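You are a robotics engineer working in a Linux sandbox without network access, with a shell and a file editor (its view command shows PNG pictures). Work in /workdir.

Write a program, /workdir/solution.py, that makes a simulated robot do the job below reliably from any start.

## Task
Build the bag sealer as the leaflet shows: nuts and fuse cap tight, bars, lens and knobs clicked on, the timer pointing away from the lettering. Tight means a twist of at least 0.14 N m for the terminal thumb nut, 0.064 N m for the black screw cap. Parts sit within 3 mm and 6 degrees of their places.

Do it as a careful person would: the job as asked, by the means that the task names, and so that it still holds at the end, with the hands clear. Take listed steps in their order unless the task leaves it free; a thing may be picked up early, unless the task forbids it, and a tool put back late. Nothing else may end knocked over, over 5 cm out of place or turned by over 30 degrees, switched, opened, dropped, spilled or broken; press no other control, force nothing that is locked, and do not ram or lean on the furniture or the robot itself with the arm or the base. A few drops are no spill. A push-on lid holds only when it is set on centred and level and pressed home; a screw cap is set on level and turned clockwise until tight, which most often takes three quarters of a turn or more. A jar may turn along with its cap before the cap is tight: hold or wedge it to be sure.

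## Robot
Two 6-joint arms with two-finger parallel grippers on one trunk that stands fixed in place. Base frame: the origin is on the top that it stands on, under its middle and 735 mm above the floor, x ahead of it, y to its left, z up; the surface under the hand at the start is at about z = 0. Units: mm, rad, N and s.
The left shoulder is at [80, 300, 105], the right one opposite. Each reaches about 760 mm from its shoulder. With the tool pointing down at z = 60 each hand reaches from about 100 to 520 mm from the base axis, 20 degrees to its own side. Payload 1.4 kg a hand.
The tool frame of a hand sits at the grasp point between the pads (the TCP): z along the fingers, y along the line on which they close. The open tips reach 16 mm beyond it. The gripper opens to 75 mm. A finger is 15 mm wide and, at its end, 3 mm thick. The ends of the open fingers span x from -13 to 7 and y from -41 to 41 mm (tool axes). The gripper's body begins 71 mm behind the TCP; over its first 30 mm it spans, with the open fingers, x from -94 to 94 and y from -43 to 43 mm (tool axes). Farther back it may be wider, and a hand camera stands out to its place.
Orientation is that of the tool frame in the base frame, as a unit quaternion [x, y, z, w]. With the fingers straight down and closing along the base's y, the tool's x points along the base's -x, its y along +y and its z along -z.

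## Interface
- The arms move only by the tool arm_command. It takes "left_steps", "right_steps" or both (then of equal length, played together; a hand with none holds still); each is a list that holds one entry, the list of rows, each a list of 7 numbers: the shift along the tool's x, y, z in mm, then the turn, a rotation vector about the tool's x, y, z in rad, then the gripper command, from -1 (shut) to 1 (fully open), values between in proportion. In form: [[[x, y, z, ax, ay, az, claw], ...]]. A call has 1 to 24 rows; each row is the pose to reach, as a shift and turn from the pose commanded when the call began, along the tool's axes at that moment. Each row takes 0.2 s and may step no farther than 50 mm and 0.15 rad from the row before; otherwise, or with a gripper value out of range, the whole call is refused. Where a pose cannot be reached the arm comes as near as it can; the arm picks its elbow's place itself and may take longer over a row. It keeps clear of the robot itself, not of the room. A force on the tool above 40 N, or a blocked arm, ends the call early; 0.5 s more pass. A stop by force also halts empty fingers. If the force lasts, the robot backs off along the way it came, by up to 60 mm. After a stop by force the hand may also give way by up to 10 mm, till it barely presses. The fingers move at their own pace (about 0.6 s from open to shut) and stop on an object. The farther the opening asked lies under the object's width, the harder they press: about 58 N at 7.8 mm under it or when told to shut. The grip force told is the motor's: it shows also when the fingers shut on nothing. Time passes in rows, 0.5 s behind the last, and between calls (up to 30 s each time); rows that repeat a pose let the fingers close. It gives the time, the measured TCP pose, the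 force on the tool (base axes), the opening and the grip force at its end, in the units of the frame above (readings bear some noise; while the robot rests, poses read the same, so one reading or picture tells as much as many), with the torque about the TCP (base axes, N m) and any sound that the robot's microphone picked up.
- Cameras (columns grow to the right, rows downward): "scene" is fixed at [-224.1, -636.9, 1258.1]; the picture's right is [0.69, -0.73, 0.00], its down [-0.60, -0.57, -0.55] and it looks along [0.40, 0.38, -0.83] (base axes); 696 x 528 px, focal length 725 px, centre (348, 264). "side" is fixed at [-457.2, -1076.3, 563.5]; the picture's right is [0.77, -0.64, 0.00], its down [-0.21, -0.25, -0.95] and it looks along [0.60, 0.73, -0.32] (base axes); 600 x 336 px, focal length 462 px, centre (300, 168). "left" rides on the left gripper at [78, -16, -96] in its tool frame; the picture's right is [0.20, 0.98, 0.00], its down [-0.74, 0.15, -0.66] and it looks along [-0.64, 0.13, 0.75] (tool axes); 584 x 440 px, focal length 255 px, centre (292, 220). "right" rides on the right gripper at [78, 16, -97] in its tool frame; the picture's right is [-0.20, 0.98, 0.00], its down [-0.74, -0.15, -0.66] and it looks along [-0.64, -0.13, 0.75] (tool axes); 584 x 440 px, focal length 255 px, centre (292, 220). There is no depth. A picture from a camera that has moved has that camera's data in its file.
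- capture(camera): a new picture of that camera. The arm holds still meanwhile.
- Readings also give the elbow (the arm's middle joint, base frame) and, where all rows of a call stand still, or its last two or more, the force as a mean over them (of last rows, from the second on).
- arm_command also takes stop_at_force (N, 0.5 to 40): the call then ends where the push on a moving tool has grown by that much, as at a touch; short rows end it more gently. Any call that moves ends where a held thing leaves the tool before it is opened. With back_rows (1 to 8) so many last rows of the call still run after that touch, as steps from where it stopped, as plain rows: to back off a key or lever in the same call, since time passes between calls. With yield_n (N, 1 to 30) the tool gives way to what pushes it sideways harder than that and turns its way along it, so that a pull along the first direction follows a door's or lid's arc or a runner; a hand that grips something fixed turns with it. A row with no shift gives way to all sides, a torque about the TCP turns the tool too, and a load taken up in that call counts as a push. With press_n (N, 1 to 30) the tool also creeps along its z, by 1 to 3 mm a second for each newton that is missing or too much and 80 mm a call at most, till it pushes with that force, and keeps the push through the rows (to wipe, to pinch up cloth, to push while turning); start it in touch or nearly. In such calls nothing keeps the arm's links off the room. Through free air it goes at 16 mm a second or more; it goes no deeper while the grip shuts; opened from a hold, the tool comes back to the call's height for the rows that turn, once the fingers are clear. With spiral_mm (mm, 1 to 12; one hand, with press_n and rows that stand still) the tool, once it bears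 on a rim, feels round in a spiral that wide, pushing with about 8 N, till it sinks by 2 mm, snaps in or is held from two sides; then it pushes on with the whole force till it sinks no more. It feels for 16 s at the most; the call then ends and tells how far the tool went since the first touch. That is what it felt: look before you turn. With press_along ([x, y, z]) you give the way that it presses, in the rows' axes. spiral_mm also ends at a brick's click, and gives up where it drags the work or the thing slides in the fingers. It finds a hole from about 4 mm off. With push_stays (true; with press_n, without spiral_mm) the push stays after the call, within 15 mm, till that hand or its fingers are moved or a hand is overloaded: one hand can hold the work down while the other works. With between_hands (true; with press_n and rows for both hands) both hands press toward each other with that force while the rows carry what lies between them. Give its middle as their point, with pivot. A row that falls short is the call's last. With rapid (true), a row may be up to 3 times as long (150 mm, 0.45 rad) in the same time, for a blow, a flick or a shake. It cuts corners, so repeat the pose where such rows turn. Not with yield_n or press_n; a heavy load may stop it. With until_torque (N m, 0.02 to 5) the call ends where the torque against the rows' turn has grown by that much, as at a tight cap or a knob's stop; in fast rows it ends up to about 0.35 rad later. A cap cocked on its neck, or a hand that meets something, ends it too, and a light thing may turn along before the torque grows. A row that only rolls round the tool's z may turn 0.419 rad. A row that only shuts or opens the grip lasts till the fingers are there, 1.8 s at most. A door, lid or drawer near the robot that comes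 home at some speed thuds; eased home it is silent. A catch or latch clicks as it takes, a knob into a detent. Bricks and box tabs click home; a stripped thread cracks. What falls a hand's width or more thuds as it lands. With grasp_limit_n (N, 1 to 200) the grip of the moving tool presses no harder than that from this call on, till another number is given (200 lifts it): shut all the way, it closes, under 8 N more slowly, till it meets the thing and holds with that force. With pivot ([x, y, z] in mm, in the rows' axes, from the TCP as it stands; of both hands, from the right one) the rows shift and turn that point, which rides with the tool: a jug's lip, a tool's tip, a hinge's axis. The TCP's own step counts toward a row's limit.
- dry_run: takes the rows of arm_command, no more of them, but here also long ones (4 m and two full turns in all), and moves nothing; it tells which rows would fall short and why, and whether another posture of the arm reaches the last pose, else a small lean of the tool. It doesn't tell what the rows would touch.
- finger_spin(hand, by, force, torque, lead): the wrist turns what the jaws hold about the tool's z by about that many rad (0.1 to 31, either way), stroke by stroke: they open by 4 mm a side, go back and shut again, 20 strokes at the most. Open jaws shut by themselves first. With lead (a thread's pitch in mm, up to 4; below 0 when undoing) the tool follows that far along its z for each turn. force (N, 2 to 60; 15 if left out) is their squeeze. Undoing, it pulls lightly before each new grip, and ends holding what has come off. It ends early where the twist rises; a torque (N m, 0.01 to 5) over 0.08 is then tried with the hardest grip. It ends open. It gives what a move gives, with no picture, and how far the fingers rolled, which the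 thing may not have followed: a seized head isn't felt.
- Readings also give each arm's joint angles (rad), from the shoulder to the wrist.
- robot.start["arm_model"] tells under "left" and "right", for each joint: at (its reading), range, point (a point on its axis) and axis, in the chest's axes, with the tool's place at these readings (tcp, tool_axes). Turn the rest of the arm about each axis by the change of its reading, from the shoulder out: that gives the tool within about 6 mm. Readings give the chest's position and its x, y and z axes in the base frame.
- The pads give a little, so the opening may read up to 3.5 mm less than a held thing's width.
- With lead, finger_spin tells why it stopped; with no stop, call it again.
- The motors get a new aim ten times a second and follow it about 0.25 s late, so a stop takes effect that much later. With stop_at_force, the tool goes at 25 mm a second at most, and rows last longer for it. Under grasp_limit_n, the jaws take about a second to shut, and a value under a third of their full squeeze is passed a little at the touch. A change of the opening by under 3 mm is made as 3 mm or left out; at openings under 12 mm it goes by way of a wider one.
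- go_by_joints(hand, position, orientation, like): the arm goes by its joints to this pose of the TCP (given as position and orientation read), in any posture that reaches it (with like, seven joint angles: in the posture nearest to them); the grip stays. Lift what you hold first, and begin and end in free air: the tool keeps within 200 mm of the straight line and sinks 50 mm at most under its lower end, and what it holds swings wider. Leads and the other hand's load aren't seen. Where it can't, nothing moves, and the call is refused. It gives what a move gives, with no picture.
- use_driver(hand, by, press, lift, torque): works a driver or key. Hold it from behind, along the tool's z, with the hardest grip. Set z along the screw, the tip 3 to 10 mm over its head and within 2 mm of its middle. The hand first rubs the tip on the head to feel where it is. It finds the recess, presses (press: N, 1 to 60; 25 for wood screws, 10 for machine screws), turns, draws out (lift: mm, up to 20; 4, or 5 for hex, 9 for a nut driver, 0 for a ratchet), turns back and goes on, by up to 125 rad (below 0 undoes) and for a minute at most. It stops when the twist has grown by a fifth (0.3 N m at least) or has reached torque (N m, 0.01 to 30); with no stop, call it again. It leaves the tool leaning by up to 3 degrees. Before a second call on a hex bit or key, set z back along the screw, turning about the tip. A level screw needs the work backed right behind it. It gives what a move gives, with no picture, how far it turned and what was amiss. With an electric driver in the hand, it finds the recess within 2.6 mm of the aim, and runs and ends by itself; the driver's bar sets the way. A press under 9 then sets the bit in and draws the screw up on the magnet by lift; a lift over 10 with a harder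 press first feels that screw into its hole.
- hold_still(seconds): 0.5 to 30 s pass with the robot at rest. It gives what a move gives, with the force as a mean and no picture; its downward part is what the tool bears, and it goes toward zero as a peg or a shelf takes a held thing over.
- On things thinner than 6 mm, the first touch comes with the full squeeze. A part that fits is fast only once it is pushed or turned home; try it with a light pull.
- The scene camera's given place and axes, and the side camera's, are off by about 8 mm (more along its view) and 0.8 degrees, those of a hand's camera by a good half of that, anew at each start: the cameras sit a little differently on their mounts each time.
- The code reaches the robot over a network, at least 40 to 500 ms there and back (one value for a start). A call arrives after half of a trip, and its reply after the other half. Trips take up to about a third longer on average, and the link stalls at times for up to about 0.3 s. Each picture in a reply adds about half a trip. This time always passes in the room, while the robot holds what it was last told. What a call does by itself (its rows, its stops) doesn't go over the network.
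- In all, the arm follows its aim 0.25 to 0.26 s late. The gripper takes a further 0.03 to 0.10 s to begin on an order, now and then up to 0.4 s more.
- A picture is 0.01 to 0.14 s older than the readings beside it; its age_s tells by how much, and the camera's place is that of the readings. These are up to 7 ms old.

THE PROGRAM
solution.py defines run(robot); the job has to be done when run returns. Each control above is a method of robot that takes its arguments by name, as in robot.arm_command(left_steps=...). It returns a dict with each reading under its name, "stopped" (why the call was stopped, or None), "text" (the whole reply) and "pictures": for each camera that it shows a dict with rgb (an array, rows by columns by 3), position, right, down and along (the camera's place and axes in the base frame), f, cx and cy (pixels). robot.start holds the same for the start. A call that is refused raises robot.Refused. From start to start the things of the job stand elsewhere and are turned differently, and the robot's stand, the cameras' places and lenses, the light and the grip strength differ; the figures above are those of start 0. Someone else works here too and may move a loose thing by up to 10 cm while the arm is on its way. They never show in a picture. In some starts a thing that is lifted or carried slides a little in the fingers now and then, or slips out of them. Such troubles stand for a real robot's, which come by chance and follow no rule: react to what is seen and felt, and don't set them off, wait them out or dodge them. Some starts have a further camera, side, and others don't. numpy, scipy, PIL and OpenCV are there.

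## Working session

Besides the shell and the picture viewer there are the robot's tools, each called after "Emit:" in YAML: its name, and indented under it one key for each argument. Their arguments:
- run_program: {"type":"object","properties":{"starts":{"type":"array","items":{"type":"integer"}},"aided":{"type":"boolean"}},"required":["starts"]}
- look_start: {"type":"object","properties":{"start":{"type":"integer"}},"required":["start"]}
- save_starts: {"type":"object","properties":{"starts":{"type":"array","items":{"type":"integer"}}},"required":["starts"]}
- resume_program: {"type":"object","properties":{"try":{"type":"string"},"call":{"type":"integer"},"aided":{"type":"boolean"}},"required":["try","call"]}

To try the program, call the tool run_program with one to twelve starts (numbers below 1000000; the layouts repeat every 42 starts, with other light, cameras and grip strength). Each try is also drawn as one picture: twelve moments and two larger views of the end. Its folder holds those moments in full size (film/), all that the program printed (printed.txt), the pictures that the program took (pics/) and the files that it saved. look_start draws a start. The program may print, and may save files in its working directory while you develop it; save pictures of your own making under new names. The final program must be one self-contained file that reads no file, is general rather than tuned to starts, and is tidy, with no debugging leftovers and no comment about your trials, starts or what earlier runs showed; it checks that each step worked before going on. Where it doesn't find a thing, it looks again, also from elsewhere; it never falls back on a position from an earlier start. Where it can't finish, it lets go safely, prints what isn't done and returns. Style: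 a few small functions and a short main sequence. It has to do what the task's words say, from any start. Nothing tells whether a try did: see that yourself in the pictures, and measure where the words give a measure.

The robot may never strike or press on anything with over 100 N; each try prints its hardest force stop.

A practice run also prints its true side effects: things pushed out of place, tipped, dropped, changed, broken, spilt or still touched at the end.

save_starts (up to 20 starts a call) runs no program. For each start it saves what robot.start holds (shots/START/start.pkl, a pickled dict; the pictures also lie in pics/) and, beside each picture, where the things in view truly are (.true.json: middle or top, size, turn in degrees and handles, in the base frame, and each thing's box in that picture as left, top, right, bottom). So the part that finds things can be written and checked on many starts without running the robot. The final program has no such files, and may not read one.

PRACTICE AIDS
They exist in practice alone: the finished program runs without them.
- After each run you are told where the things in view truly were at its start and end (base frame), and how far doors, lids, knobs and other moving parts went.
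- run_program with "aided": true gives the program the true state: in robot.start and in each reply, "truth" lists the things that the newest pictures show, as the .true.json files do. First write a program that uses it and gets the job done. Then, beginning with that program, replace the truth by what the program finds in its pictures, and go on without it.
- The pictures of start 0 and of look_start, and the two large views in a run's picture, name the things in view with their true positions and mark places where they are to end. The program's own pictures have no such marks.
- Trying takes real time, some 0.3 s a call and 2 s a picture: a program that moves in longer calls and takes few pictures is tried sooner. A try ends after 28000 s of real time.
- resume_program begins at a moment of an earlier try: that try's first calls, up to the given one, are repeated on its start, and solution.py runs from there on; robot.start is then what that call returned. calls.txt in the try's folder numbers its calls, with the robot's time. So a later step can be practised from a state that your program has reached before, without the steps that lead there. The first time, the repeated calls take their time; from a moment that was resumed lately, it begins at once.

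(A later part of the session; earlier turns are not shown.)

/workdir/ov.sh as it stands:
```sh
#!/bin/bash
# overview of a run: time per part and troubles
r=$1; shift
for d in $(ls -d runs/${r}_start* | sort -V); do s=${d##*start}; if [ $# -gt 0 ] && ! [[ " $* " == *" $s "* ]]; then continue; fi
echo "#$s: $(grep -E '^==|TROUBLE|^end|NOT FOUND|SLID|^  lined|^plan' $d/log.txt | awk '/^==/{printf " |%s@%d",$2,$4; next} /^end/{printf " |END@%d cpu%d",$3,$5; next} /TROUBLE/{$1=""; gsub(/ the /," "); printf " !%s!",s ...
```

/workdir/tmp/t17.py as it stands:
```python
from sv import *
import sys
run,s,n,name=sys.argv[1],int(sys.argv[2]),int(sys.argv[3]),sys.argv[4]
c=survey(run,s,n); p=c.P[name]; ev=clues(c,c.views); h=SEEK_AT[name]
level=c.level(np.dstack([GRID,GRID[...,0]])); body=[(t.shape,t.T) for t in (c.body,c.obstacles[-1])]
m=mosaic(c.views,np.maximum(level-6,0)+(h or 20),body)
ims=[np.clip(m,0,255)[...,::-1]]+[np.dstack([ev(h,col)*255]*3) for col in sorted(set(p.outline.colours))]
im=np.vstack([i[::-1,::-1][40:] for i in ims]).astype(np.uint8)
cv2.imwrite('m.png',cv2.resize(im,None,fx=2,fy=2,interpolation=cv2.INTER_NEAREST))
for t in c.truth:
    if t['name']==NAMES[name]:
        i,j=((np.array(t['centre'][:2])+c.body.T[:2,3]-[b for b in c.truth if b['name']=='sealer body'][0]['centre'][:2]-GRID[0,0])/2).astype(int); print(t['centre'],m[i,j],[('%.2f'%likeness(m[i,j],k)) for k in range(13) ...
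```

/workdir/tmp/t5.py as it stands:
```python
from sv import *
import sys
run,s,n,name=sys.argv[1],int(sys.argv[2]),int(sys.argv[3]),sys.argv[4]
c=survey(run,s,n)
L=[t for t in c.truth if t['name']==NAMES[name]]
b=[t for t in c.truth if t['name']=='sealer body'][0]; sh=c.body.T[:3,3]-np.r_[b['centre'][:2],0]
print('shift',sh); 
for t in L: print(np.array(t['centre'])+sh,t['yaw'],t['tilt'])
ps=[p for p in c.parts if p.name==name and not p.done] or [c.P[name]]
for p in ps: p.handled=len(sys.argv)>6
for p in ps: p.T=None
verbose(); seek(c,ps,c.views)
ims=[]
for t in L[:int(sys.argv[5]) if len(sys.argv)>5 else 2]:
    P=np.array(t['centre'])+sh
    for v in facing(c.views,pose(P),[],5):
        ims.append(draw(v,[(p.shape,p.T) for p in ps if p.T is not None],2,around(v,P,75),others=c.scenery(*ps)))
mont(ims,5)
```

Emit:
run_program:
  starts: [30,31,32,33,34,35,36,37,38,39,40,41]
  aided: true

```text
start 30: the program ran to its end; ended at 3299 s after 2102 calls; force stops 0; side effects: none; picture: runs/034_start30/film.png
truly, at the start (base frame, mm): sealer body middle [228.0, -40.0, 53.0], turned -82.0 degrees; white insulator bar middle [317.0, 327.0, 14.0], turned -80.0 degrees; heating strip middle [370.0, 336.0, 17.0], turned -80.0 degrees; brown non-stick cover middle [422.0, 345.0, 16.0], turned -80.0 degrees; return spring middle [245.0, 270.0, 27.0], turned 80.0 degrees; sealer arm middle [392.0, -47.0, 31.0], turned -88.0 degrees; red hinge pin middle [301.0, -407.0, 15.0], turned -88.0 degrees; fuse middle [221.0, -284.0, 22.0], turned -88.0 degrees; terminal thumb nut middle [247.0, 324.0, 13.0], turned 0.0 degrees; terminal thumb nut middle [392.0, 172.0, 7.0], turned 132.0 degrees; clamp bar middle [309.0, -357.0, 13.0], turned 22.0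 degrees; clamp bar middle [390.0, -309.0, 21.0], turned -88.0 degrees; black push knob middle [307.0, -465.0, 17.0], turned -60.0 degrees; black screw cap middle [261.0, -297.0, 18.0], turned -157.0 degrees; orange lamp lens middle [337.0, -263.0, 14.0], turned -134.0 degrees; white timer knob middle [381.0, -414.0, 15.0], turned -72.0 degrees
truly, at the end (base frame, mm): sealer body middle [228.0, -40.0, 53.0], turned -82.0 degrees; white insulator bar middle [251.0, -105.0, 70.0], turned -82.0 degrees; heating strip middle [250.0, -105.0, 80.0], turned -82.0 degrees; brown non-stick cover middle [251.0, -105.0, 72.0], turned -82.0 degrees; return spring middle [233.0, 9.0, 83.0], turned -2.0 degrees; sealer arm middle [235.0, -12.0, 118.0], turned -82.0 degrees; red hinge pin middle [212.0, 110.0, 92.0], turned -82.0 degrees; fuse middle [186.0, -6.0, 78.0], turned 113.0 degrees; terminal thumb nut middle [262.0, -186.0, 89.0], turned 23.0 degrees; terminal thumb nut middle [238.0, -24.0, 89.0], turned 46.0 degrees; clamp bar middle [232.0, -108.0, 79.0], turned -82.0 degrees; clamp bar middle [269.0, -102.0, 79.0], turned 98.0 degrees; black push knob middle [251.0, -141.0, 162.0], turned -10.0 degrees; black screw cap middle [186.0, -5.0, 83.0], turned -25.0 degrees; orange lamp lens middle [191.0, -57.0, 70.0], turned -113.0 degrees; white timer knob middle [182.0, 53.0, 73.0], turned -82.0 degrees

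start 31: the program ran to its end; ended at 2689 s after 1609 calls; force stops 0; side effects: none; picture: runs/034_start31/film.png
truly, at the start (base frame, mm): sealer body middle [260.0, 123.0, 53.0], turned -104.0 degrees; white insulator bar middle [343.0, 435.0, 14.0], turned -90.0 degrees; heating strip middle [397.0, 435.0, 17.0], turned -90.0 degrees; brown non-stick cover middle [456.0, 472.0, 16.0], turned -85.0 degrees; return spring middle [182.0, 382.0, 21.0], turned 151.0 degrees; sealer arm middle [433.0, 105.0, 31.0], turned -93.0 degrees; red hinge pin middle [270.0, -290.0, 15.0], turned 171.0 degrees; terminal thumb nut middle [257.0, 549.0, 9.0], turned -19.0 degrees; terminal thumb nut middle [266.0, 458.0, 13.0], turned 28.0 degrees; clamp bar middle [393.0, -178.0, 21.0], turned -90.0 degrees; clamp bar middle [441.0, -178.0, 21.0], turned -90.0 degrees; black push knob middle [443.0, -302.0, 23.0], turned 149.0 degrees; black screw cap middle [288.0, -180.0, 17.0], turned -87.0 degrees; orange lamp lens middle [301.0, -135.0, 14.0], turned -120.0 degrees; white timer knob middle [333.0, -229.0, 15.0], turned 44.0 degrees; sealer fittings tray middle [353.0, -212.0, 9.0], turned -90.0 degrees
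truly, at the end (base frame, mm): sealer body middle [260.0, 123.0, 53.0], turned -105.0 degrees; white insulator bar middle [255.0, 53.0, 70.0], turned 75.0 degrees; heating strip middle [254.0, 55.0, 80.0], turned 75.0 degrees; brown non-stick cover middle [256.0, 55.0, 72.0], turned 76.0 degrees; return spring middle [283.0, 166.0, 83.0], turned 47.0 degrees; sealer arm middle [279.0, 146.0, 118.0], turned -104.0 degrees; red hinge pin middle [303.0, 267.0, 92.0], turned -105.0 degrees; terminal thumb nut middle [275.0, 133.0, 89.0], turned 164.0 degrees; clamp bar middle [273.0, 49.0, 79.0], turned -104.0 degrees; clamp bar middle [236.0, 59.0, 79.0], turned -104.0 degrees; black push knob middle [248.0, 19.0, 162.0], turned -104.0 degrees; black screw cap middle [234.0, 171.0, 83.0], turned -176.0 degrees; orange lamp lens middle [218.0, 121.0, 70.0], turned -107.0 degrees; white timer knob middle [252.0, 226.0, 73.0], turned -104.0 degrees; sealer parts tray middle [365.0, 435.0, 9.0], turned -90.0 degrees; sealer fittings tray middle [353.0, -212.0, 9.0], turned -90.0 degrees

start 32: the program ran to its end; ended at 2203 s after 1368 calls; force stops 0; side effects: none; picture: runs/034_start32/film.png
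truly, at the start (base frame, mm): sealer body middle [287.0, 67.0, 53.0], turned -104.0 degrees; white insulator bar middle [352.0, 396.0, 14.0], turned -89.0 degrees; heating strip middle [406.0, 398.0, 17.0], turned -89.0 degrees; brown non-stick cover middle [458.0, 399.0, 16.0], turned -89.0 degrees; return spring middle [289.0, 348.0, 27.0], turned 58.0 degrees; sealer arm middle [443.0, 78.0, 31.0], turned -94.0 degrees; red hinge pin middle [352.0, -359.0, 13.0], turned -48.0 degrees; fuse middle [285.0, -190.0, 22.0], turned -90.0 degrees; terminal thumb nut middle [232.0, 464.0, 10.0], turned -89.0 degrees; terminal thumb nut middle [308.0, 421.0, 13.0], turned 170.0 degrees; clamp bar middle [405.0, -220.0, 21.0], turned -90.0 degrees; clamp bar middle [453.0, -220.0, 21.0], turned -90.0 degrees; black push knob middle [436.0, -344.0, 23.0], turned 134.0 degrees; black screw cap middle [297.0, -289.0, 18.0], turned 146.0 degrees; orange lamp lens middle [297.0, -325.0, 14.0], turned -12.0 degrees; white timer knob middle [327.0, -185.0, 15.0], turned 96.0 degrees
truly, at the end (base frame, mm): sealer body middle [287.0, 67.0, 53.0], turned -104.0 degrees; white insulator bar middle [283.0, -2.0, 70.0], turned 76.0 degrees; heating strip middle [282.0, -1.0, 80.0], turned 76.0 degrees; brown non-stick cover middle [283.0, -3.0, 72.0], turned 76.0 degrees; return spring middle [310.0, 110.0, 83.0], turned 15.0 degrees; sealer arm middle [305.0, 90.0, 118.0], turned -104.0 degrees; red hinge pin middle [329.0, 211.0, 92.0], turned -102.0 degrees; terminal thumb nut middle [262.0, -82.0, 89.0], turned 69.0 degrees; terminal thumb nut middle [302.0, 77.0, 89.0], turned 45.0 degrees; clamp bar middle [264.0, 2.0, 79.0], turned -104.0 degrees; clamp bar middle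 [300.0, -7.0, 79.0], turned -104.0 degrees; black push knob middle [271.0, -36.0, 163.0], turned -121.0 degrees; black screw cap middle [261.0, 115.0, 83.0], turned 17.0 degrees; orange lamp lens middle [245.0, 65.0, 70.0], turned 107.0 degrees; white timer knob middle [279.0, 170.0, 73.0], turned -103.0 degrees; sealer parts tray middle [374.0, 397.0, 9.0], turned -89.0 degrees

start 33: the program ran to its end; ended at 2558 s after 1497 calls; force stops 0; side effects: none; picture: runs/034_start33/film.png
truly, at the start (base frame, mm): sealer body middle [289.0, 49.0, 53.0], turned -86.0 degrees; white insulator bar middle [367.0, 398.0, 14.0], turned -90.0 degrees; heating strip middle [421.0, 398.0, 17.0], turned -90.0 degrees; brown non-stick cover middle [473.0, 399.0, 16.0], turned -90.0 degrees; return spring middle [193.0, 380.0, 21.0], turned 73.0 degrees; sealer arm middle [443.0, 47.0, 31.0], turned -74.0 degrees; red hinge pin middle [454.0, -372.0, 15.0], turned -172.0 degrees; fuse middle [294.0, -194.0, 22.0], turned -93.0 degrees; terminal thumb nut middle [314.0, 458.0, 13.0], turned -90.0 degrees; terminal thumb nut middle [314.0, 398.0, 13.0], turned -90.0 degrees; clamp bar middle [413.0, -231.0, 21.0], turned -93.0 degrees; clamp bar middle [461.0, -233.0, 21.0], turned -93.0 degrees; black push knob middle [336.0, -246.0, 23.0], turned 76.0 degrees; black screw cap middle [176.0, -65.0, 12.0], turned 90.0 degrees; orange lamp lens middle [282.0, -336.0, 14.0], turned -169.0 degrees; white timer knob middle [348.0, -181.0, 15.0], turned 33.0 degrees
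truly, at the end (base frame, mm): sealer body middle [289.0, 49.0, 53.0], turned -86.0 degrees; white insulator bar middle [306.0, -18.0, 70.0], turned 94.0 degrees; heating strip middle [305.0, -17.0, 80.0], turned 94.0 degrees; brown non-stick cover middle [306.0, -18.0, 72.0], turned 94.0 degrees; return spring middle [297.0, 97.0, 83.0], turned -60.0 degrees; sealer arm middle [298.0, 77.0, 118.0], turned -86.0 degrees; red hinge pin middle [283.0, 199.0, 92.0], turned -86.0 degrees; fuse middle [249.0, 86.0, 78.0], turned -71.0 degrees; terminal thumb nut middle [300.0, 64.0, 89.0], turned 157.0 degrees; terminal thumb nut middle [312.0, -100.0, 89.0], turned -162.0 degrees; clamp bar middle [287.0, -19.0, 79.0], turned -85.0 degrees; clamp bar middle [325.0, -17.0, 79.0], turned -86.0 degrees; black push knob middle [306.0, -54.0, 162.0], turned 79.0 degrees; black screw cap middle [249.0, 86.0, 83.0], turned 167.0 degrees; orange lamp lens middle [250.0, 34.0, 70.0], turned -74.0 degrees; white timer knob middle [249.0, 144.0, 73.0], turned -85.0 degrees

start 34: the program ran to its end; ended at 2525 s after 1614 calls; force stops 0; side effects: none; picture: runs/034_start34/film.png
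truly, at the start (base frame, mm): sealer body middle [264.0, 64.0, 53.0], turned -66.0 degrees; white insulator bar middle [355.0, 401.0, 14.0], turned -93.0 degrees; heating strip middle [409.0, 398.0, 17.0], turned -93.0 degrees; brown non-stick cover middle [461.0, 395.0, 16.0], turned -93.0 degrees; return spring middle [268.0, 370.0, 27.0], turned 161.0 degrees; sealer arm middle [458.0, 79.0, 31.0], turned -89.0 degrees; red hinge pin middle [240.0, -326.0, 15.0], turned 107.0 degrees; fuse middle [285.0, -190.0, 22.0], turned -90.0 degrees; terminal thumb nut middle [237.0, 440.0, 7.0], turned -43.0 degrees; terminal thumb nut middle [447.0, 282.0, 9.0], turned 11.0 degrees; clamp bar middle [401.0, -284.0, 13.0], turned -86.0 degrees; clamp bar middle [453.0, -220.0, 21.0], turned -90.0 degrees; black push knob middle [465.0, -319.0, 23.0], turned 107.0 degrees; black screw cap middle [359.0, -194.0, 18.0], turned -42.0 degrees; orange lamp lens middle [304.0, -306.0, 14.0], turned 113.0 degrees; white timer knob middle [348.0, -259.0, 15.0], turned 50.0 degrees
truly, at the end (base frame, mm): sealer body middle [264.0, 64.0, 53.0], turned -66.0 degrees; white insulator bar middle [302.0, 7.0, 70.0], turned 114.0 degrees; heating strip middle [302.0, 7.0, 80.0], turned 114.0 degrees; brown non-stick cover middle [302.0, 8.0, 72.0], turned 114.0 degrees; return spring middle [255.0, 112.0, 83.0], turned 95.0 degrees; sealer arm middle [263.0, 93.0, 118.0], turned -66.0 degrees; red hinge pin middle [207.0, 204.0, 92.0], turned -66.0 degrees; terminal thumb nut middle [269.0, 82.0, 89.0], turned -152.0 degrees; clamp bar middle [286.0, -1.0, 79.0], turned -66.0 degrees; clamp bar middle [320.0, 15.0, 79.0], turned -66.0 degrees; black push knob middle [315.0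, -26.0, 162.0], turned 162.0 degrees; black screw cap middle [214.0, 85.0, 83.0], turned 162.0 degrees; orange lamp lens middle [232.0, 37.0, 70.0], turned 161.0 degrees; white timer knob middle [193.0, 140.0, 73.0], turned -65.0 degrees; sealer parts tray middle [377.0, 400.0, 9.0], turned -93.0 degrees; sealer fittings tray middle [365.0, -255.0, 9.0], turned -90.0 degrees

start 35: the program ran to its end; ended at 1909 s after 1173 calls; force stops 0; side effects: none; picture: runs/034_start35/film.png
truly, at the start (base frame, mm): sealer body middle [260.0, 78.0, 53.0], turned -98.0 degrees; white insulator bar middle [343.0, 385.0, 14.0], turned -90.0 degrees; heating strip middle [397.0, 385.0, 17.0], turned -90.0 degrees; brown non-stick cover middle [449.0, 385.0, 16.0], turned -90.0 degrees; return spring middle [147.0, 283.0, 21.0], turned 136.0 degrees; sealer arm middle [421.0, 26.0, 31.0], turned -92.0 degrees; red hinge pin middle [261.0, -277.0, 14.0], turned -124.0 degrees; terminal thumb nut middle [306.0, 408.0, 13.0], turned -48.0 degrees; terminal thumb nut middle [236.0, 391.0, 9.0], turned 60.0 degrees; clamp bar middle [417.0, -243.0, 21.0], turned -90.0 degrees; clamp bar middle [465.0, -243.0, 21.0], turned -90.0 degrees; black push knob middle [452.0, -338.0, 23.0], turned -90.0 degrees; black screw cap middle [378.0, -250.0, 18.0], turned -3.0 degrees; orange lamp lens middle [297.0, -323.0, 14.0], turned -90.0 degrees; white timer knob middle [359.0, -195.0, 15.0], turned -112.0 degrees; sealer fittings tray middle [377.0, -278.0, 9.0], turned -90.0 degrees
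truly, at the end (base frame, mm): sealer body middle [259.0, 78.0, 53.0], turned -97.0 degrees; white insulator bar middle [263.0, 10.0, 70.0], turned 82.0 degrees; heating strip middle [263.0, 10.0, 80.0], turned 83.0 degrees; brown non-stick cover middle [264.0, 11.0, 72.0], turned 83.0 degrees; return spring middle [277.0, 124.0, 83.0], turned 173.0 degrees; sealer arm middle [274.0, 104.0, 118.0], turned -98.0 degrees; red hinge pin middle [285.0, 227.0, 92.0], turned -96.0 degrees; terminal thumb nut middle [252.0, -72.0, 89.0], turned -156.0 degrees; terminal thumb nut middle [273.0, 91.0, 89.0], turned -142.0 degrees; clamp bar middle [281.0, 7.0, 79.0], turned -97.0 degrees; clamp bar middle [244.0, 12.0, 79.0], turned -97.0 degrees; black push knob middle [255.0, -26.0, 163.0], turned -21.0 degrees; black screw cap middle [228.0, 123.0, 83.0], turned -159.0 degrees; orange lamp lens middle [218.0, 72.0, 70.0], turned -67.0 degrees; white timer knob middle [239.0, 180.0, 73.0], turned -96.0 degrees; sealer parts tray middle [365.0, 385.0, 9.0], turned -90.0 degrees

start 36: the program ran to its end; ended at 1946 s after 1336 calls; force stops 0; side effects: none; picture: runs/034_start36/film.png
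truly, at the start (base frame, mm): sealer body middle [249.0, 16.0, 53.0], turned -86.0 degrees; white insulator bar middle [304.0, 345.0, 14.0], turned -92.0 degrees; heating strip middle [358.0, 343.0, 17.0], turned -92.0 degrees; brown non-stick cover middle [410.0, 341.0, 16.0], turned -92.0 degrees; return spring middle [220.0, 323.0, 27.0], turned 72.0 degrees; sealer arm middle [402.0, -28.0, 31.0], turned -92.0 degrees; red hinge pin middle [214.0, -395.0, 15.0], turned 141.0 degrees; fuse middle [216.0, -253.0, 22.0], turned -90.0 degrees; terminal thumb nut middle [223.0, 425.0, 13.0], turned 119.0 degrees; terminal thumb nut middle [393.0, 430.0, 13.0], turned 178.0 degrees; clamp bar middle [336.0, -284.0, 21.0], turned -90.0 degrees; clamp bar middle [384.0, -284.0, 21.0], turned -90.0 degrees; black push knob middle [394.0, -405.0, 23.0], turned -91.0 degrees; black screw cap middle [216.0, -308.0, 21.0], turned -90.0 degrees; orange lamp lens middle [298.0, -345.0, 14.0], turned -99.0 degrees; white timer knob middle [274.0, -278.0, 15.0], turned -90.0 degrees
truly, at the end (base frame, mm): sealer body middle [249.0, 16.0, 53.0], turned -86.0 degrees; white insulator bar middle [266.0, -51.0, 70.0], turned 94.0 degrees; heating strip middle [266.0, -50.0, 80.0], turned 94.0 degrees; brown non-stick cover middle [410.0, 341.0, 16.0], turned -92.0 degrees; return spring middle [220.0, 323.0, 27.0], turned 72.0 degrees; sealer arm middle [402.0, -28.0, 31.0], turned -92.0 degrees; red hinge pin middle [214.0, -395.0, 15.0], turned 141.0 degrees; fuse middle [216.0, -253.0, 22.0], turned -90.0 degrees; terminal thumb nut middle [260.0, 31.0, 89.0], turned -89.0 degrees; terminal thumb nut middle [393.0, 430.0, 13.0], turned 178.0 degrees; clamp bar middle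 [336.0, -284.0, 21.0], turned -90.0 degrees; clamp bar middle [384.0, -284.0, 21.0], turned -90.0 degrees; black push knob middle [394.0, -405.0, 23.0], turned -91.0 degrees; black screw cap middle [216.0, -308.0, 21.0], turned -90.0 degrees; orange lamp lens middle [298.0, -345.0, 14.0], turned -99.0 degrees; white timer knob middle [274.0, -278.0, 15.0], turned -90.0 degrees
Stopped, as DEV CAP. Not done: nut, cover, bar, bar, spring, fuse, timer, lens, cap, lever, pin, knob

start 37: the program ran to its end; ended at 2890 s after 1489 calls; force stops 0; side effects: none; picture: runs/034_start37/film.png
truly, at the start (base frame, mm): sealer body middle [258.0, 78.0, 53.0], turned -99.0 degrees; white insulator bar middle [333.0, 386.0, 14.0], turned -89.0 degrees; heating strip middle [387.0, 387.0, 17.0], turned -89.0 degrees; brown non-stick cover middle [439.0, 387.0, 16.0], turned -89.0 degrees; return spring middle [291.0, 299.0, 27.0], turned -139.0 degrees; sealer arm middle [422.0, 96.0, 31.0], turned -85.0 degrees; red hinge pin middle [510.0, -373.0, 9.0], turned -101.0 degrees; terminal thumb nut middle [251.0, 467.0, 13.0], turned 104.0 degrees; terminal thumb nut middle [280.0, 386.0, 13.0], turned -89.0 degrees; clamp bar middle [390.0, -212.0, 21.0], turned -91.0 degrees; clamp bar middle [438.0, -213.0, 21.0], turned -91.0 degrees; black push knob middle [418.0, -337.0, 23.0], turned -93.0 degrees; black screw cap middle [326.0, -246.0, 18.0], turned -175.0 degrees; orange lamp lens middle [254.0, -221.0, 14.0], turned -64.0 degrees; white timer knob middle [312.0, -172.0, 15.0], turned -80.0 degrees; sealer fittings tray middle [350.0, -246.0, 9.0], turned -91.0 degrees
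truly, at the end (base frame, mm): sealer body middle [258.0, 78.0, 53.0], turned -99.0 degrees; white insulator bar middle [259.0, 9.0, 70.0], turned 81.0 degrees; heating strip middle [258.0, 9.0, 80.0], turned 81.0 degrees; brown non-stick cover middle [260.0, 8.0, 72.0], turned 81.0 degrees; return spring middle [277.0, 122.0, 83.0], turned -163.0 degrees; sealer arm middle [275.0, 103.0, 118.0], turned -99.0 degrees; red hinge pin middle [288.0, 225.0, 92.0], turned -99.0 degrees; terminal thumb nut middle [245.0, -72.0, 89.0], turned -11.0 degrees; terminal thumb nut middle [272.0, 90.0, 89.0], turned 141.0 degrees; clamp bar middle [277.0, 6.0, 79.0], turned -100.0 degrees; clamp bar middle [240.0, 12.0, 79.0], turned -99.0 degrees; black push knob middle [253.0, -26.0, 162.0], turned -58.0 degrees; black screw cap middle [228.0, 123.0, 83.0], turned 174.0 degrees; orange lamp lens middle [216.0, 72.0, 70.0], turned -81.0 degrees; white timer knob middle [241.0, 180.0, 73.0], turned -99.0 degrees; sealer parts tray middle [355.0, 387.0, 9.0], turned -89.0 degrees

start 38: the program ran to its end; ended at 2642 s after 1643 calls; force stops 0; side effects: none; picture: runs/034_start38/film.png
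truly, at the start (base frame, mm): sealer body middle [303.0, -47.0, 53.0], turned -99.0 degrees; white insulator bar middle [345.0, 290.0, 14.0], turned -91.0 degrees; heating strip middle [399.0, 289.0, 17.0], turned -91.0 degrees; brown non-stick cover middle [451.0, 289.0, 16.0], turned -91.0 degrees; return spring middle [160.0, 271.0, 21.0], turned -122.0 degrees; sealer arm middle [447.0, -30.0, 31.0], turned -92.0 degrees; red hinge pin middle [313.0, -388.0, 15.0], turned 11.0 degrees; fuse middle [262.0, -301.0, 22.0], turned -89.0 degrees; terminal thumb nut middle [277.0, 328.0, 13.0], turned 66.0 degrees; terminal thumb nut middle [307.0, 367.0, 13.0], turned -72.0 degrees; clamp bar middle [383.0, -329.0, 21.0], turned -89.0 degrees; clamp bar middle [431.0, -328.0, 21.0], turned -89.0 degrees; black push knob middle [399.0, -448.0, 23.0], turned 30.0 degrees; black screw cap middle [263.0, -356.0, 21.0], turned -89.0 degrees; orange lamp lens middle [239.0, -425.0, 14.0], turned 163.0 degrees; white timer knob middle [317.0, -288.0, 15.0], turned 44.0 degrees
truly, at the end (base frame, mm): sealer body middle [303.0, -47.0, 53.0], turned -99.0 degrees; white insulator bar middle [304.0, -116.0, 70.0], turned 81.0 degrees; heating strip middle [303.0, -116.0, 80.0], turned -99.0 degrees; brown non-stick cover middle [305.0, -115.0, 72.0], turned -99.0 degrees; return spring middle [322.0, -2.0, 83.0], turned -94.0 degrees; sealer arm middle [318.0, -22.0, 118.0], turned -100.0 degrees; red hinge pin middle [333.0, 101.0, 92.0], turned -99.0 degrees; fuse middle [272.0, -2.0, 78.0], turned -40.0 degrees; terminal thumb nut middle [317.0, -35.0, 89.0], turned 8.0 degrees; terminal thumb nut middle [291.0, -197.0, 89.0], turned 96.0 degrees; clamp bar middle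 [285.0, -113.0, 79.0], turned 81.0 degrees; clamp bar middle [322.0, -119.0, 79.0], turned 81.0 degrees; black push knob middle [295.0, -150.0, 162.0], turned 110.0 degrees; black screw cap middle [273.0, -1.0, 83.0], turned 5.0 degrees; orange lamp lens middle [261.0, -52.0, 70.0], turned -115.0 degrees; white timer knob middle [286.0, 55.0, 73.0], turned -100.0 degrees

start 39: the program ran to its end; ended at 2456 s after 1476 calls; force stops 0; side effects: none; picture: runs/034_start39/film.png
truly, at the start (base frame, mm): sealer body middle [289.0, -38.0, 53.0], turned -90.0 degrees; white insulator bar middle [343.0, 285.0, 14.0], turned -90.0 degrees; heating strip middle [397.0, 285.0, 17.0], turned -90.0 degrees; brown non-stick cover middle [449.0, 285.0, 16.0], turned -90.0 degrees; return spring middle [146.0, 276.0, 21.0], turned -113.0 degrees; sealer arm middle [418.0, -5.0, 31.0], turned -80.0 degrees; red hinge pin middle [235.0, -428.0, 15.0], turned 75.0 degrees; fuse middle [257.0, -286.0, 22.0], turned -96.0 degrees; terminal thumb nut middle [356.0, 403.0, 9.0], turned 171.0 degrees; terminal thumb nut middle [259.0, 399.0, 9.0], turned 1.0 degrees; clamp bar middle [373.0, -329.0, 21.0], turned -96.0 degrees; clamp bar middle [420.0, -335.0, 21.0], turned -96.0 degrees; black push knob middle [397.0, -428.0, 23.0], turned -96.0 degrees; black screw cap middle [253.0, -319.0, 18.0], turned 170.0 degrees; orange lamp lens middle [326.0, -308.0, 14.0], turned -137.0 degrees; white timer knob middle [319.0, -376.0, 15.0], turned -95.0 degrees
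truly, at the end (base frame, mm): sealer body middle [290.0, -38.0, 53.0], turned -90.0 degrees; white insulator bar middle [302.0, -106.0, 70.0], turned -90.0 degrees; heating strip middle [302.0, -106.0, 80.0], turned -90.0 degrees; brown non-stick cover middle [302.0, -106.0, 72.0], turned -90.0 degrees; return spring middle [302.0, 9.0, 83.0], turned -80.0 degrees; sealer arm middle [302.0, -11.0, 118.0], turned -91.0 degrees; red hinge pin middle [296.0, 112.0, 92.0], turned -91.0 degrees; fuse middle [253.0, 2.0, 78.0], turned 165.0 degrees; terminal thumb nut middle [302.0, -24.0, 89.0], turned -11.0 degrees; terminal thumb nut middle [301.0, -188.0, 89.0], turned 51.0 degrees; clamp bar middle [320.0, -106.0, 79.0], turned -90.0 degrees; clamp bar middle [282.0, -106.0, 79.0], turned -90.0 degrees; black push knob middle [301.0, -142.0, 163.0], turned -36.0 degrees; black screw cap middle [253.0, 2.0, 83.0], turned 61.0 degrees; orange lamp lens middle [250.0, -50.0, 70.0], turned -78.0 degrees; white timer knob middle [257.0, 60.0, 73.0], turned -88.0 degrees

start 40: the program ran to its end; ended at 2669 s after 1661 calls; force stops 0; side effects: none; picture: runs/034_start40/film.png
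truly, at the start (base frame, mm): sealer body middle [309.0, -51.0, 53.0], turned -94.0 degrees; white insulator bar middle [343.0, 285.0, 14.0], turned -90.0 degrees; heating strip middle [397.0, 285.0, 17.0], turned -90.0 degrees; brown non-stick cover middle [449.0, 285.0, 16.0], turned -90.0 degrees; return spring middle [209.0, 234.0, 21.0], turned -131.0 degrees; sealer arm middle [448.0, -66.0, 31.0], turned -106.0 degrees; red hinge pin middle [545.0, -367.0, 9.0], turned 11.0 degrees; fuse middle [285.0, -290.0, 22.0], turned -90.0 degrees; terminal thumb nut middle [260.0, 333.0, 13.0], turned 91.0 degrees; terminal thumb nut middle [449.0, 377.0, 13.0], turned -49.0 degrees; clamp bar middle [405.0, -320.0, 21.0], turned -90.0 degrees; clamp bar middle [453.0, -320.0, 21.0], turned -90.0 degrees; black push knob middle [230.0, -343.0, 17.0], turned -14.0 degrees; black screw cap middle [290.0, -394.0, 18.0], turned -175.0 degrees; orange lamp lens middle [342.0, -357.0, 14.0], turned -75.0 degrees; white timer knob middle [353.0, -299.0, 15.0], turned -156.0 degrees
truly, at the end (base frame, mm): sealer body middle [308.0, -52.0, 53.0], turned -94.0 degrees; white insulator bar middle [316.0, -120.0, 70.0], turned -94.0 degrees; heating strip middle [316.0, -119.0, 80.0], turned -94.0 degrees; brown non-stick cover middle [317.0, -119.0, 72.0], turned 86.0 degrees; return spring middle [324.0, -5.0, 83.0], turned -90.0 degrees; sealer arm middle [321.0, -25.0, 118.0], turned -95.0 degrees; red hinge pin middle [324.0, 98.0, 92.0], turned -96.0 degrees; fuse middle [274.0, -9.0, 78.0], turned 161.0 degrees; terminal thumb nut middle [310.0, -202.0, 89.0], turned -99.0 degrees; terminal thumb nut middle [321.0, -38.0, 89.0], turned 133.0 degrees; clamp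 bar middle [297.0, -119.0, 79.0], turned 87.0 degrees; clamp bar middle [335.0, -121.0, 79.0], turned 86.0 degrees; black push knob middle [309.0, -156.0, 162.0], turned -30.0 degrees; black screw cap middle [274.0, -9.0, 83.0], turned 164.0 degrees; orange lamp lens middle [268.0, -61.0, 70.0], turned -3.0 degrees; white timer knob middle [282.0, 48.0, 73.0], turned -92.0 degrees

start 41: the program ran to its end; ended at 2849 s after 1415 calls; force stops 0; side effects: none; picture: runs/034_start41/film.png
truly, at the start (base frame, mm): sealer body middle [302.0, 63.0, 53.0], turned -82.0 degrees; white insulator bar middle [343.0, 385.0, 14.0], turned -90.0 degrees; heating strip middle [397.0, 385.0, 17.0], turned -90.0 degrees; brown non-stick cover middle [449.0, 385.0, 16.0], turned -90.0 degrees; return spring middle [167.0, 271.0, 21.0], turned -124.0 degrees; sealer arm middle [432.0, 98.0, 31.0], turned -91.0 degrees; red hinge pin middle [504.0, -339.0, 9.0], turned -168.0 degrees; fuse middle [285.0, -190.0, 22.0], turned -90.0 degrees; terminal thumb nut middle [307.0, 437.0, 13.0], turned -50.0 degrees; terminal thumb nut middle [256.0, 435.0, 13.0], turned 110.0 degrees; clamp bar middle [405.0, -220.0, 21.0], turned -90.0 degrees; clamp bar middle [453.0, -220.0, 21.0], turned -90.0 degrees; black push knob middle [440.0, -315.0, 23.0], turned -90.0 degrees; black screw cap middle [298.0, -310.0, 18.0], turned 52.0 degrees; orange lamp lens middle [337.0, -131.0, 8.0], turned -168.0 degrees; white timer knob middle [346.0, -247.0, 15.0], turned 4.0 degrees
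truly, at the end (base frame, mm): sealer body middle [302.0, 63.0, 53.0], turned -82.0 degrees; white insulator bar middle [324.0, -3.0, 70.0], turned 98.0 degrees; heating strip middle [323.0, -3.0, 80.0], turned 98.0 degrees; brown non-stick cover middle [324.0, -3.0, 72.0], turned 98.0 degrees; return spring middle [307.0, 111.0, 83.0], turned -86.0 degrees; sealer arm middle [309.0, 91.0, 118.0], turned -82.0 degrees; red hinge pin middle [285.0, 212.0, 92.0], turned -75.0 degrees; fuse middle [259.0, 96.0, 78.0], turned -37.0 degrees; terminal thumb nut middle [312.0, 78.0, 89.0], turned -151.0 degrees; terminal thumb nut middle [335.0, -84.0, 89.0], turned 7.0 degrees; clamp bar middle [305.0, -6.0, 79.0], turned -81.0 degrees; clamp bar middle [342.0, 0.0, 79.0], turned -82.0 degrees; black push knob middle [327.0, -38.0, 162.0], turned -52.0 degrees; black screw cap middle [259.0, 97.0, 83.0], turned -175.0 degrees; orange lamp lens middle [264.0, 45.0, 70.0], turned 141.0 degrees; white timer knob middle [255.0, 155.0, 73.0], turned -81.0 degrees
```

```bash
cd /workdir; ./ov.sh 034
```

```text
#30:  |insulator@0 l ! insulator is not where it was! l..~.~.~...~. ! insulator does not go in! l ! fingers did not shut on insulator alone! l r. |strip@1332 l. |nut@1448 l. |nut@1789 l. |cover@2128 l. |bar@2179 r. |bar@2305 r r. |spring@2409 l. |fuse@2485 r. |timer@2547 r. |lens@2604 r. |cap@2671 r r l l r. |lever@3065 l. |pin@3139 r. |knob@3214 r. |END@3298 cpu465
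#31:  |insulator@0 l. |strip@181 l. |nut@243 l. |nut@535 l. ! nut does not come tight! |cover@1164 l.. |bar@1259 r. |bar@1319 r.. |spring@1493 l. |fuse@1547 l. |timer@1606 r l. |lens@1742 r. |cap@1843 r l. |lever@2067 l~~. |pin@2144 r ! pin does not come over its place! r l l. |knob@2618 r. |END@2688 cpu441
#32:  |insulator@0 l. |strip@195 l. |nut@287 l. |nut@561 l. |cover@878 l. |bar@997 r. |bar@1108 r. |spring@1204 l. |fuse@1270 r. |timer@1308 r. |lens@1382 r. |cap@1449 r l. |lever@1707 l. r. |pin@1962 r. |knob@2129 r. |END@2202 cpu267
#33:  |insulator@0 ?nut l. |strip@248 l. |nut@302 l. |nut@616 ?nut ! nut is not to be seen! ?timer l. |cover@1275 l.. |bar@1405 r. |bar@1465 r. |spring@1528 l. |fuse@1600 r. |timer@1653 r. |lens@1859 r. |cap@1936 r. |lever@2229 l. |pin@2345 r. |knob@2481 r. |END@2558 cpu384
#34:  |insulator@0 l. |strip@197 l. |nut@264 l. |nut@542 l. |cover@868 l.. |bar@981 r. |bar@1069 r l. |spring@1181 l. |fuse@1228 r. |timer@1311 r. |lens@1383 r. |cap@1448 r r l. |lever@1742 l~... ! lever does not go in! l. r. |pin@2280 r l. |knob@2448 r. |END@2524 cpu420
#35:  |insulator@0 l. |strip@213 l. |nut@297 l. |nut@582 l. |cover@893 l. |bar@962 r. |bar@1062 r. |spring@1115 l.. |fuse@1206 r. |timer@1271 r. |lens@1329 r. |cap@1378 r r~. |lever@1648 l. |pin@1712 l. |knob@1834 r. |END@1908 cpu350
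#36:  |insulator@0 ?nut l. |strip@205 l. |nut@277 l. |nut@578 ?nut ! nut is not to be seen! ?nut ! nut is not to be seen! ?nut ! nut is not to be seen! ?nut ! nut is not to be seen! ?nut ! nut is not to be seen! ?nut ! nut is not to be seen! ?nut ! nut is not to be seen! ?nut ! nut is not to be seen! ?nut ! nut is not to be seen! ?nut ! nut is not to be seen! |END@1945 cpu897
#37:  |insulator@0 l. |strip@233 l. |nut@333 l. |nut@674 l. |cover@1013 l. |bar@1099 r. |bar@1185 r. |spring@1296 l. |fuse@1388 r. |timer@1468 r. |lens@1549 r... ! lens does not go in! r. |cap@2087 r r l. |lever@2483 l. |pin@2646 r. |knob@2789 r. |END@2889 cpu393
#38:  |insulator@0 ?nut ?cap l~.. |strip@278 l ! fingers did not get round strip! ?nut ?cap l. |nut@548 l. |nut@831 r r ! nut is not where it was! ?nut ! nut is not to be seen! l. |cover@1638 l. |bar@1709 r. |bar@1793 r. |spring@1880 l. |fuse@1943 r. |timer@2014 r. |lens@2089 r. |cap@2169 r. |lever@2333 r. |pin@2431 r. |knob@2554 r. |END@2641 cpu454
#39:  |insulator@0 l. |strip@202 l. |nut@293 l. |nut@618 l ! left arm was stopped: stopped in row 6 (lef! l. |cover@1153 l.. |bar@1286 r. |bar@1403 r. |spring@1456 l. |fuse@1531 r. |timer@1594 r. |lens@1690 r. |cap@1750 r l l. |lever@2085 l. |pin@2207 r. |knob@2364 r. |END@2455 cpu330
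#40:  |insulator@0 l~~. |strip@245 l. |nut@310 l. |nut@618 l r. |cover@946 l. |bar@1030 r. |bar@1100 r. |spring@1202 l. |fuse@1257 r.~ |timer@1310 r. |lens@1361 r. |cap@1413 r r l.. |lever@1731 r. |pin@1826 r r. l~. ! pin does not go in! l. r r. |knob@2592 r. |END@2669 cpu380
#41:  |insulator@0 l. |strip@251 l. |nut@344 l. |nut@653 l. |cover@1022 l. |bar@1085 r. |bar@1152 r. |spring@1273 l. |fuse@1365 r.~ |timer@1431 r. |lens@1538 r r l. |cap@1761 r r. |lever@2058 l. |pin@2155 r ! pin does not come over its place! r. |knob@2743 r. |END@2848 cpu361
```

View /workdir/runs/034_start41/film.png

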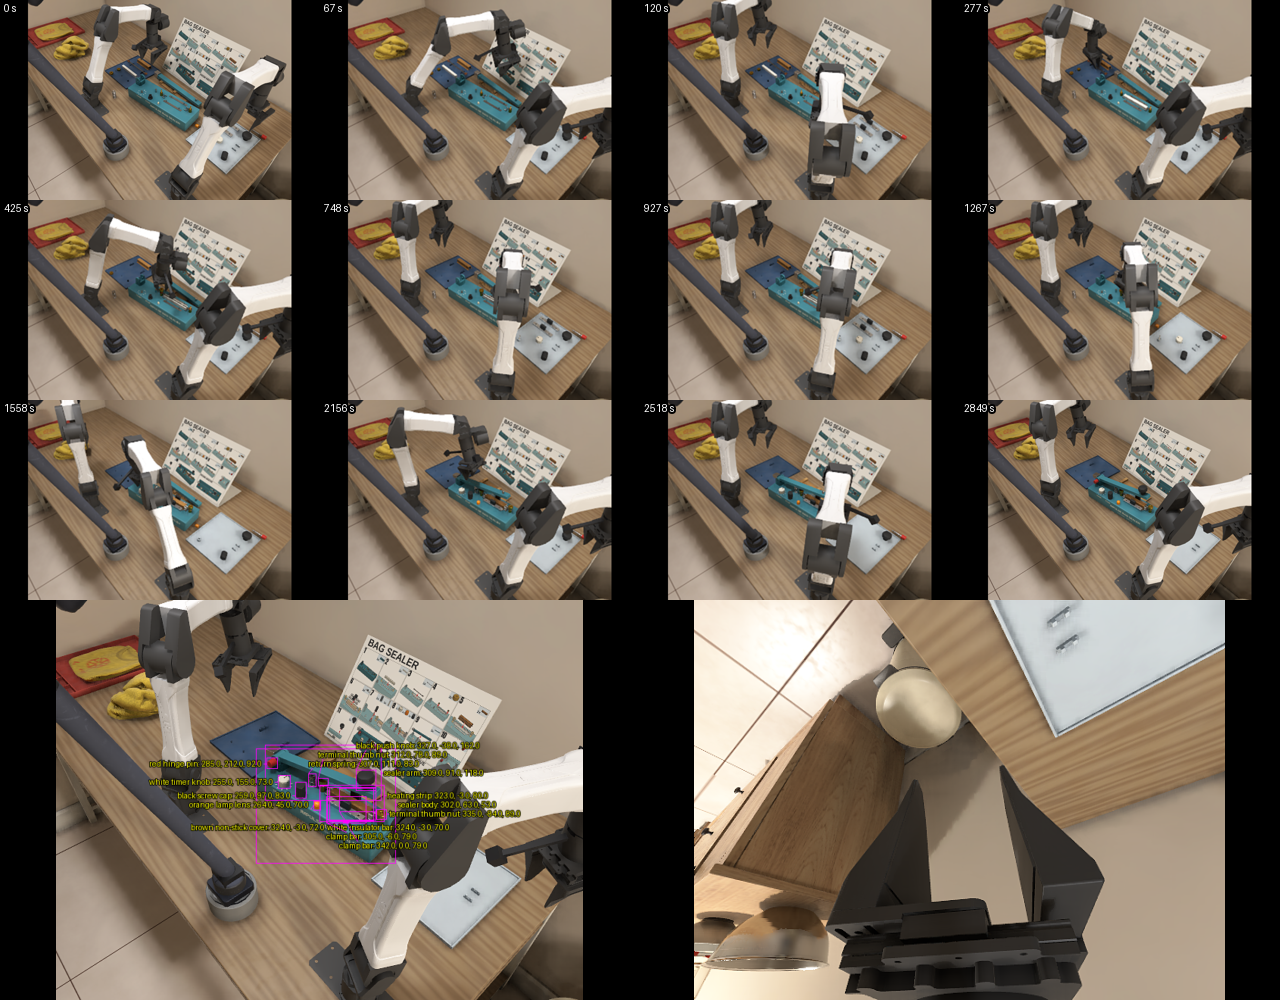

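```bash
cd /workdir/tmp; export OMP_NUM_THREADS=1; python3 t5.py 034 36 1 nut; python3 t17.py 034 36 1 nut; cp m.png m1.png; python3 t5.py 034 33 1 nut | tail -22; python3 t5.py 034 38 1 nut | tail -22; python3 t5.py 034 38 1 cap | tail -22
```

```text
shift [-11.    1.7   0. ]
[212.  426.7  13. ] 119.0 0
[382.  431.7  13. ] 178.0 0
    nut 0.35 13 0.35 bur 0.08 [ 287.2 -343.5   11.5] 84
    nut -0.32 7 -0.32 bur 0.87 [378.5  71.5   6. ] 11
    nut -0.28 7 -0.28 bur 0.74 [375.3 -32.3   8. ] 23
    nut -0.38 7 -0.38 bur 0.79 [373.5 -93.7   6.2] 10
    nut -0.24 7 -0.24 bur 0.61 [373.7  36.4   9.8] 93
    nut -0.16 7 -0.16 bur 0.53 [373.1  13.   11. ] 90
    nut 0.63 13 0.63 bur 0.00 [210.5 428.7  11.8] 1
    nut 0.35 13 0.35 bur 0.08 [ 287.2 -343.5   11.5] 84
    nut -0.32 7 -0.32 bur 0.87 [378.5  71.5   6. ] 11
    nut -0.28 7 -0.28 bur 0.74 [375.3 -32.3   8. ] 23
    nut -0.38 7 -0.38 bur 0.79 [373.5 -93.7   6.2] 10
    nut -0.24 7 -0.24 bur 0.61 [373.7  36.4   9.8] 93
    nut -0.16 7 -0.16 bur 0.53 [373.1  13.   11. ] 90
    nut -0.39 5 -0.39 bur 0.83 [374.9 -54.1   6.3] 9
    nut -0.41 6 -0.41 bur 0.90 [377.1  -6.3   5.1] 12
    nut -0.41 3 -0.41 bur 0.85 [374.9 -74.    5.9] 11
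    nut 0.30 26 0.30 bur 0.39 [381.5 434.9  11.7] 2
    nut 0.29 26 0.29 bur 0.12 [ 288.5 -344.5   10.5] 85
    nut -0.16 26 -0.16 bur 0.68 [395.6 390.2  11.3] 166
    nut -0.11 10 -0.11 bur 0.60 [390.2 301.7  10.4] 17
    nut -0.33 26 -0.33 bur 0.87 [378.3  65.    6.4] 10
    nut 0.15 8 0.15 bur 0.51 [403.7 304.4  12.7] 74
    nut -0.28 14 -0.28 bur 0.74 [375.3 -32.3   8. ] 23
    nut -0.38 14 -0.38 bur 0.79 [373.5 -93.7   6.2] 10
    nut -0.05 26 -0.05 bur 0.37 [344.7 264.2  11.1] 94
      down nut True 0.9 1.3  0.64 0.65
[223.0, 425.0, 13.0] [184.3 164.7 107. ] ['0.49', '0.00', '0.00', '0.17', '0.06', '0.03', '0.00', '0.01', '0.04', '0.13', '0.01', '0.00', '0.03']
[393.0, 430.0, 13.0] [111.5  81.6  26.3] ['0.01', '0.00', '0.00', '0.03', '1.00', '0.00', '0.00', '0.00', '0.10', '0.60', '0.34', '0.02', '0.00']
[309.3 452.2  13. ] -90.0 0
[309.3 392.2  13. ] -90.0 0
    nut 0.70 26 0.70 bur 0.00 [320.4 455.    9.3] 2
    nut 0.38 13 0.38 bur 0.02 [ 268.8 -341.6   12.1] 86
    nut -0.20 8 -0.20 bur 0.77 [426.9  25.4   7.3] 18
    nut -0.24 8 -0.24 bur 0.80 [400.7 125.7   6.3] 14
    nut -0.29 9 -0.29 bur 0.77 [443.7 -39.2   6.4] 14
    nut 0.11 7 0.11 bur 0.21 [409.5  72.3  18.1] 95
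    nut -0.35 6 -0.35 bur 0.77 [408.9  94.2   7.1] 16
    nut 0.05 7 0.05 bur 0.28 [430.5  -5.9  16.5] 93
    nut -0.13 6 -0.13 bur 0.49 [416.   51.   12.8] 89
    nut -0.04 13 -0.04 bur 0.20 [350.2 -53.4   8.3] 96
    nut 0.28 26 0.28 bur 0.37 [319.4 392.7  12.7] 23
    nut 0.36 26 0.36 bur 0.05 [ 269.2 -341.9   11.8] 86
    nut -0.29 12 -0.29 bur 0.84 [400.8 125.9   5.9] 13
    nut 0.18 26 0.18 bur 0.45 [482.  438.2  15.8] 26
    nut -0.27 20 -0.27 bur 0.85 [427.5  24.9   6. ] 15
    nut -0.08 26 -0.08 bur 0.49 [466.6 347.3  13.8] 57
    nut -0.31 26 -0.31 bur 0.83 [444.1 -40.1   6. ] 12
    nut 0.38 12 0.38 bur 0.32 [485.5 349.3  15.7] 57
    nut -0.36 26 -0.36 bur 0.76 [407.9  97.    6.9] 15
      down nut True 1.8 3.8  0.69 0.69
[307.1 359.3  13. ] -72.0 0
    nut 0.66 26 0.66 bur 0.00 [288.1 323.   11.2] 2
    nut 0.35 3 0.35 bur 0.00 [166.4 639.6  12.6] 111
    nut 0.35 14 0.35 bur 0.10 [ 228.2 -430.7   11.6] 86
    nut 0.31 5 0.31 bur 0.00 [248.9 607.3  13.4] 66
    nut -0.20 7 -0.20 bur 0.79 [431.4 -48.9   6.9] 10
    nut -0.16 8 -0.16 bur 0.70 [437.6  57.1   8.7] 8
    nut -0.26 6 -0.26 bur 0.67 [435.2  26.2   8.4] 13
    nut -0.19 7 -0.19 bur 0.60 [432.3  -0.9   9.7] 18
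    nut -0.33 6 -0.33 bur 0.74 [ 426.7 -114.1    7. ] 16
    nut 0.35 2 0.35 bur 0.00 [230.  618.2   9.9] 16
    nut 0.36 26 0.36 bur 0.34 [320.1 360.8  12. ] 1
    nut 0.35 6 0.35 bur 0.00 [166.4 639.6  12.6] 111
    nut 0.46 26 0.46 bur 0.00 [ 228.7 -432.8   12.7] 84
    nut -0.06 26 -0.06 bur 0.57 [454.9 322.2  10.8] 56
    nut -0.11 26 -0.11 bur 0.53 [450.8 236.7  14.1] 6
    nut 0.31 10 0.31 bur 0.00 [248.9 607.3  13.4] 66
    nut -0.16 14 -0.16 bur 0.70 [437.6  57.1   8.7] 8
    nut -0.25 26 -0.25 bur 0.83 [431.6 -48.1   6.3] 12
    nut -0.16 6 -0.16 bur 0.57 [453.4 269.4  12.2] 9
      down nut True 1.8 1.9  0.66 0.67
      down nut True 5.5 4.4  0.42 0.46
shift [ 0.1 -7.7  0. ]
[ 263.1 -363.7   21. ] -89.0 0
    cap -0.31 2 -0.31 bur 0.31 [ 404.  -474.    20.9] 0
    cap -0.27 2 -0.27 bur 0.36 [472.  254.4  16.6] 143
    cap 0.09 2 0.09 bur 0.20 [ 379.6 -341.6   21.1] 4
    cap -0.01 8 -0.01 bur 0.31 [483.5 310.8  10.2] 90
    cap -0.01 6 -0.01 bur 0.34 [482.5 276.2   9.5] 87
    cap 0.09 2 0.09 bur 0.00 [ 451.8 -583.4   18.2] 11
    cap 0.15 3 0.15 bur 0.00 [ 421.2 -479.3   21.4] 98
    cap 0.00 2 0.00 bur 0.06 [456.1 179.8  17.2] 23
    cap 0.04 3 0.04 bur 0.06 [ 401.3 -493.5   10.3] 81
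    cap -0.27 4 -0.27 bur 0.27 [ 380.  -340.    20.9] 0
    cap -0.20 4 -0.20 bur 0.20 [ 426.  -340.    20.9] 0
    cap -0.79 18 -0.79 bur 0.79 [ 394.  -464.    17.6] 90
    cap -0.02 4 -0.02 bur 0.21 [354.7 334.8  21.2] 142
    cap -0.17 4 -0.17 bur 0.28 [471.3 257.2  20.4] 154
    cap 0.14 12 0.14 bur 0.04 [348.6 308.9  29.2] 72
    cap -0.03 16 -0.03 bur 0.36 [483.3 318.5  10.6] 87
    cap -0.06 10 -0.06 bur 0.52 [ 401.2 -469.9   16.1] 22
    cap -0.02 12 -0.02 bur 0.34 [482.1 276.8  10.2] 94
```

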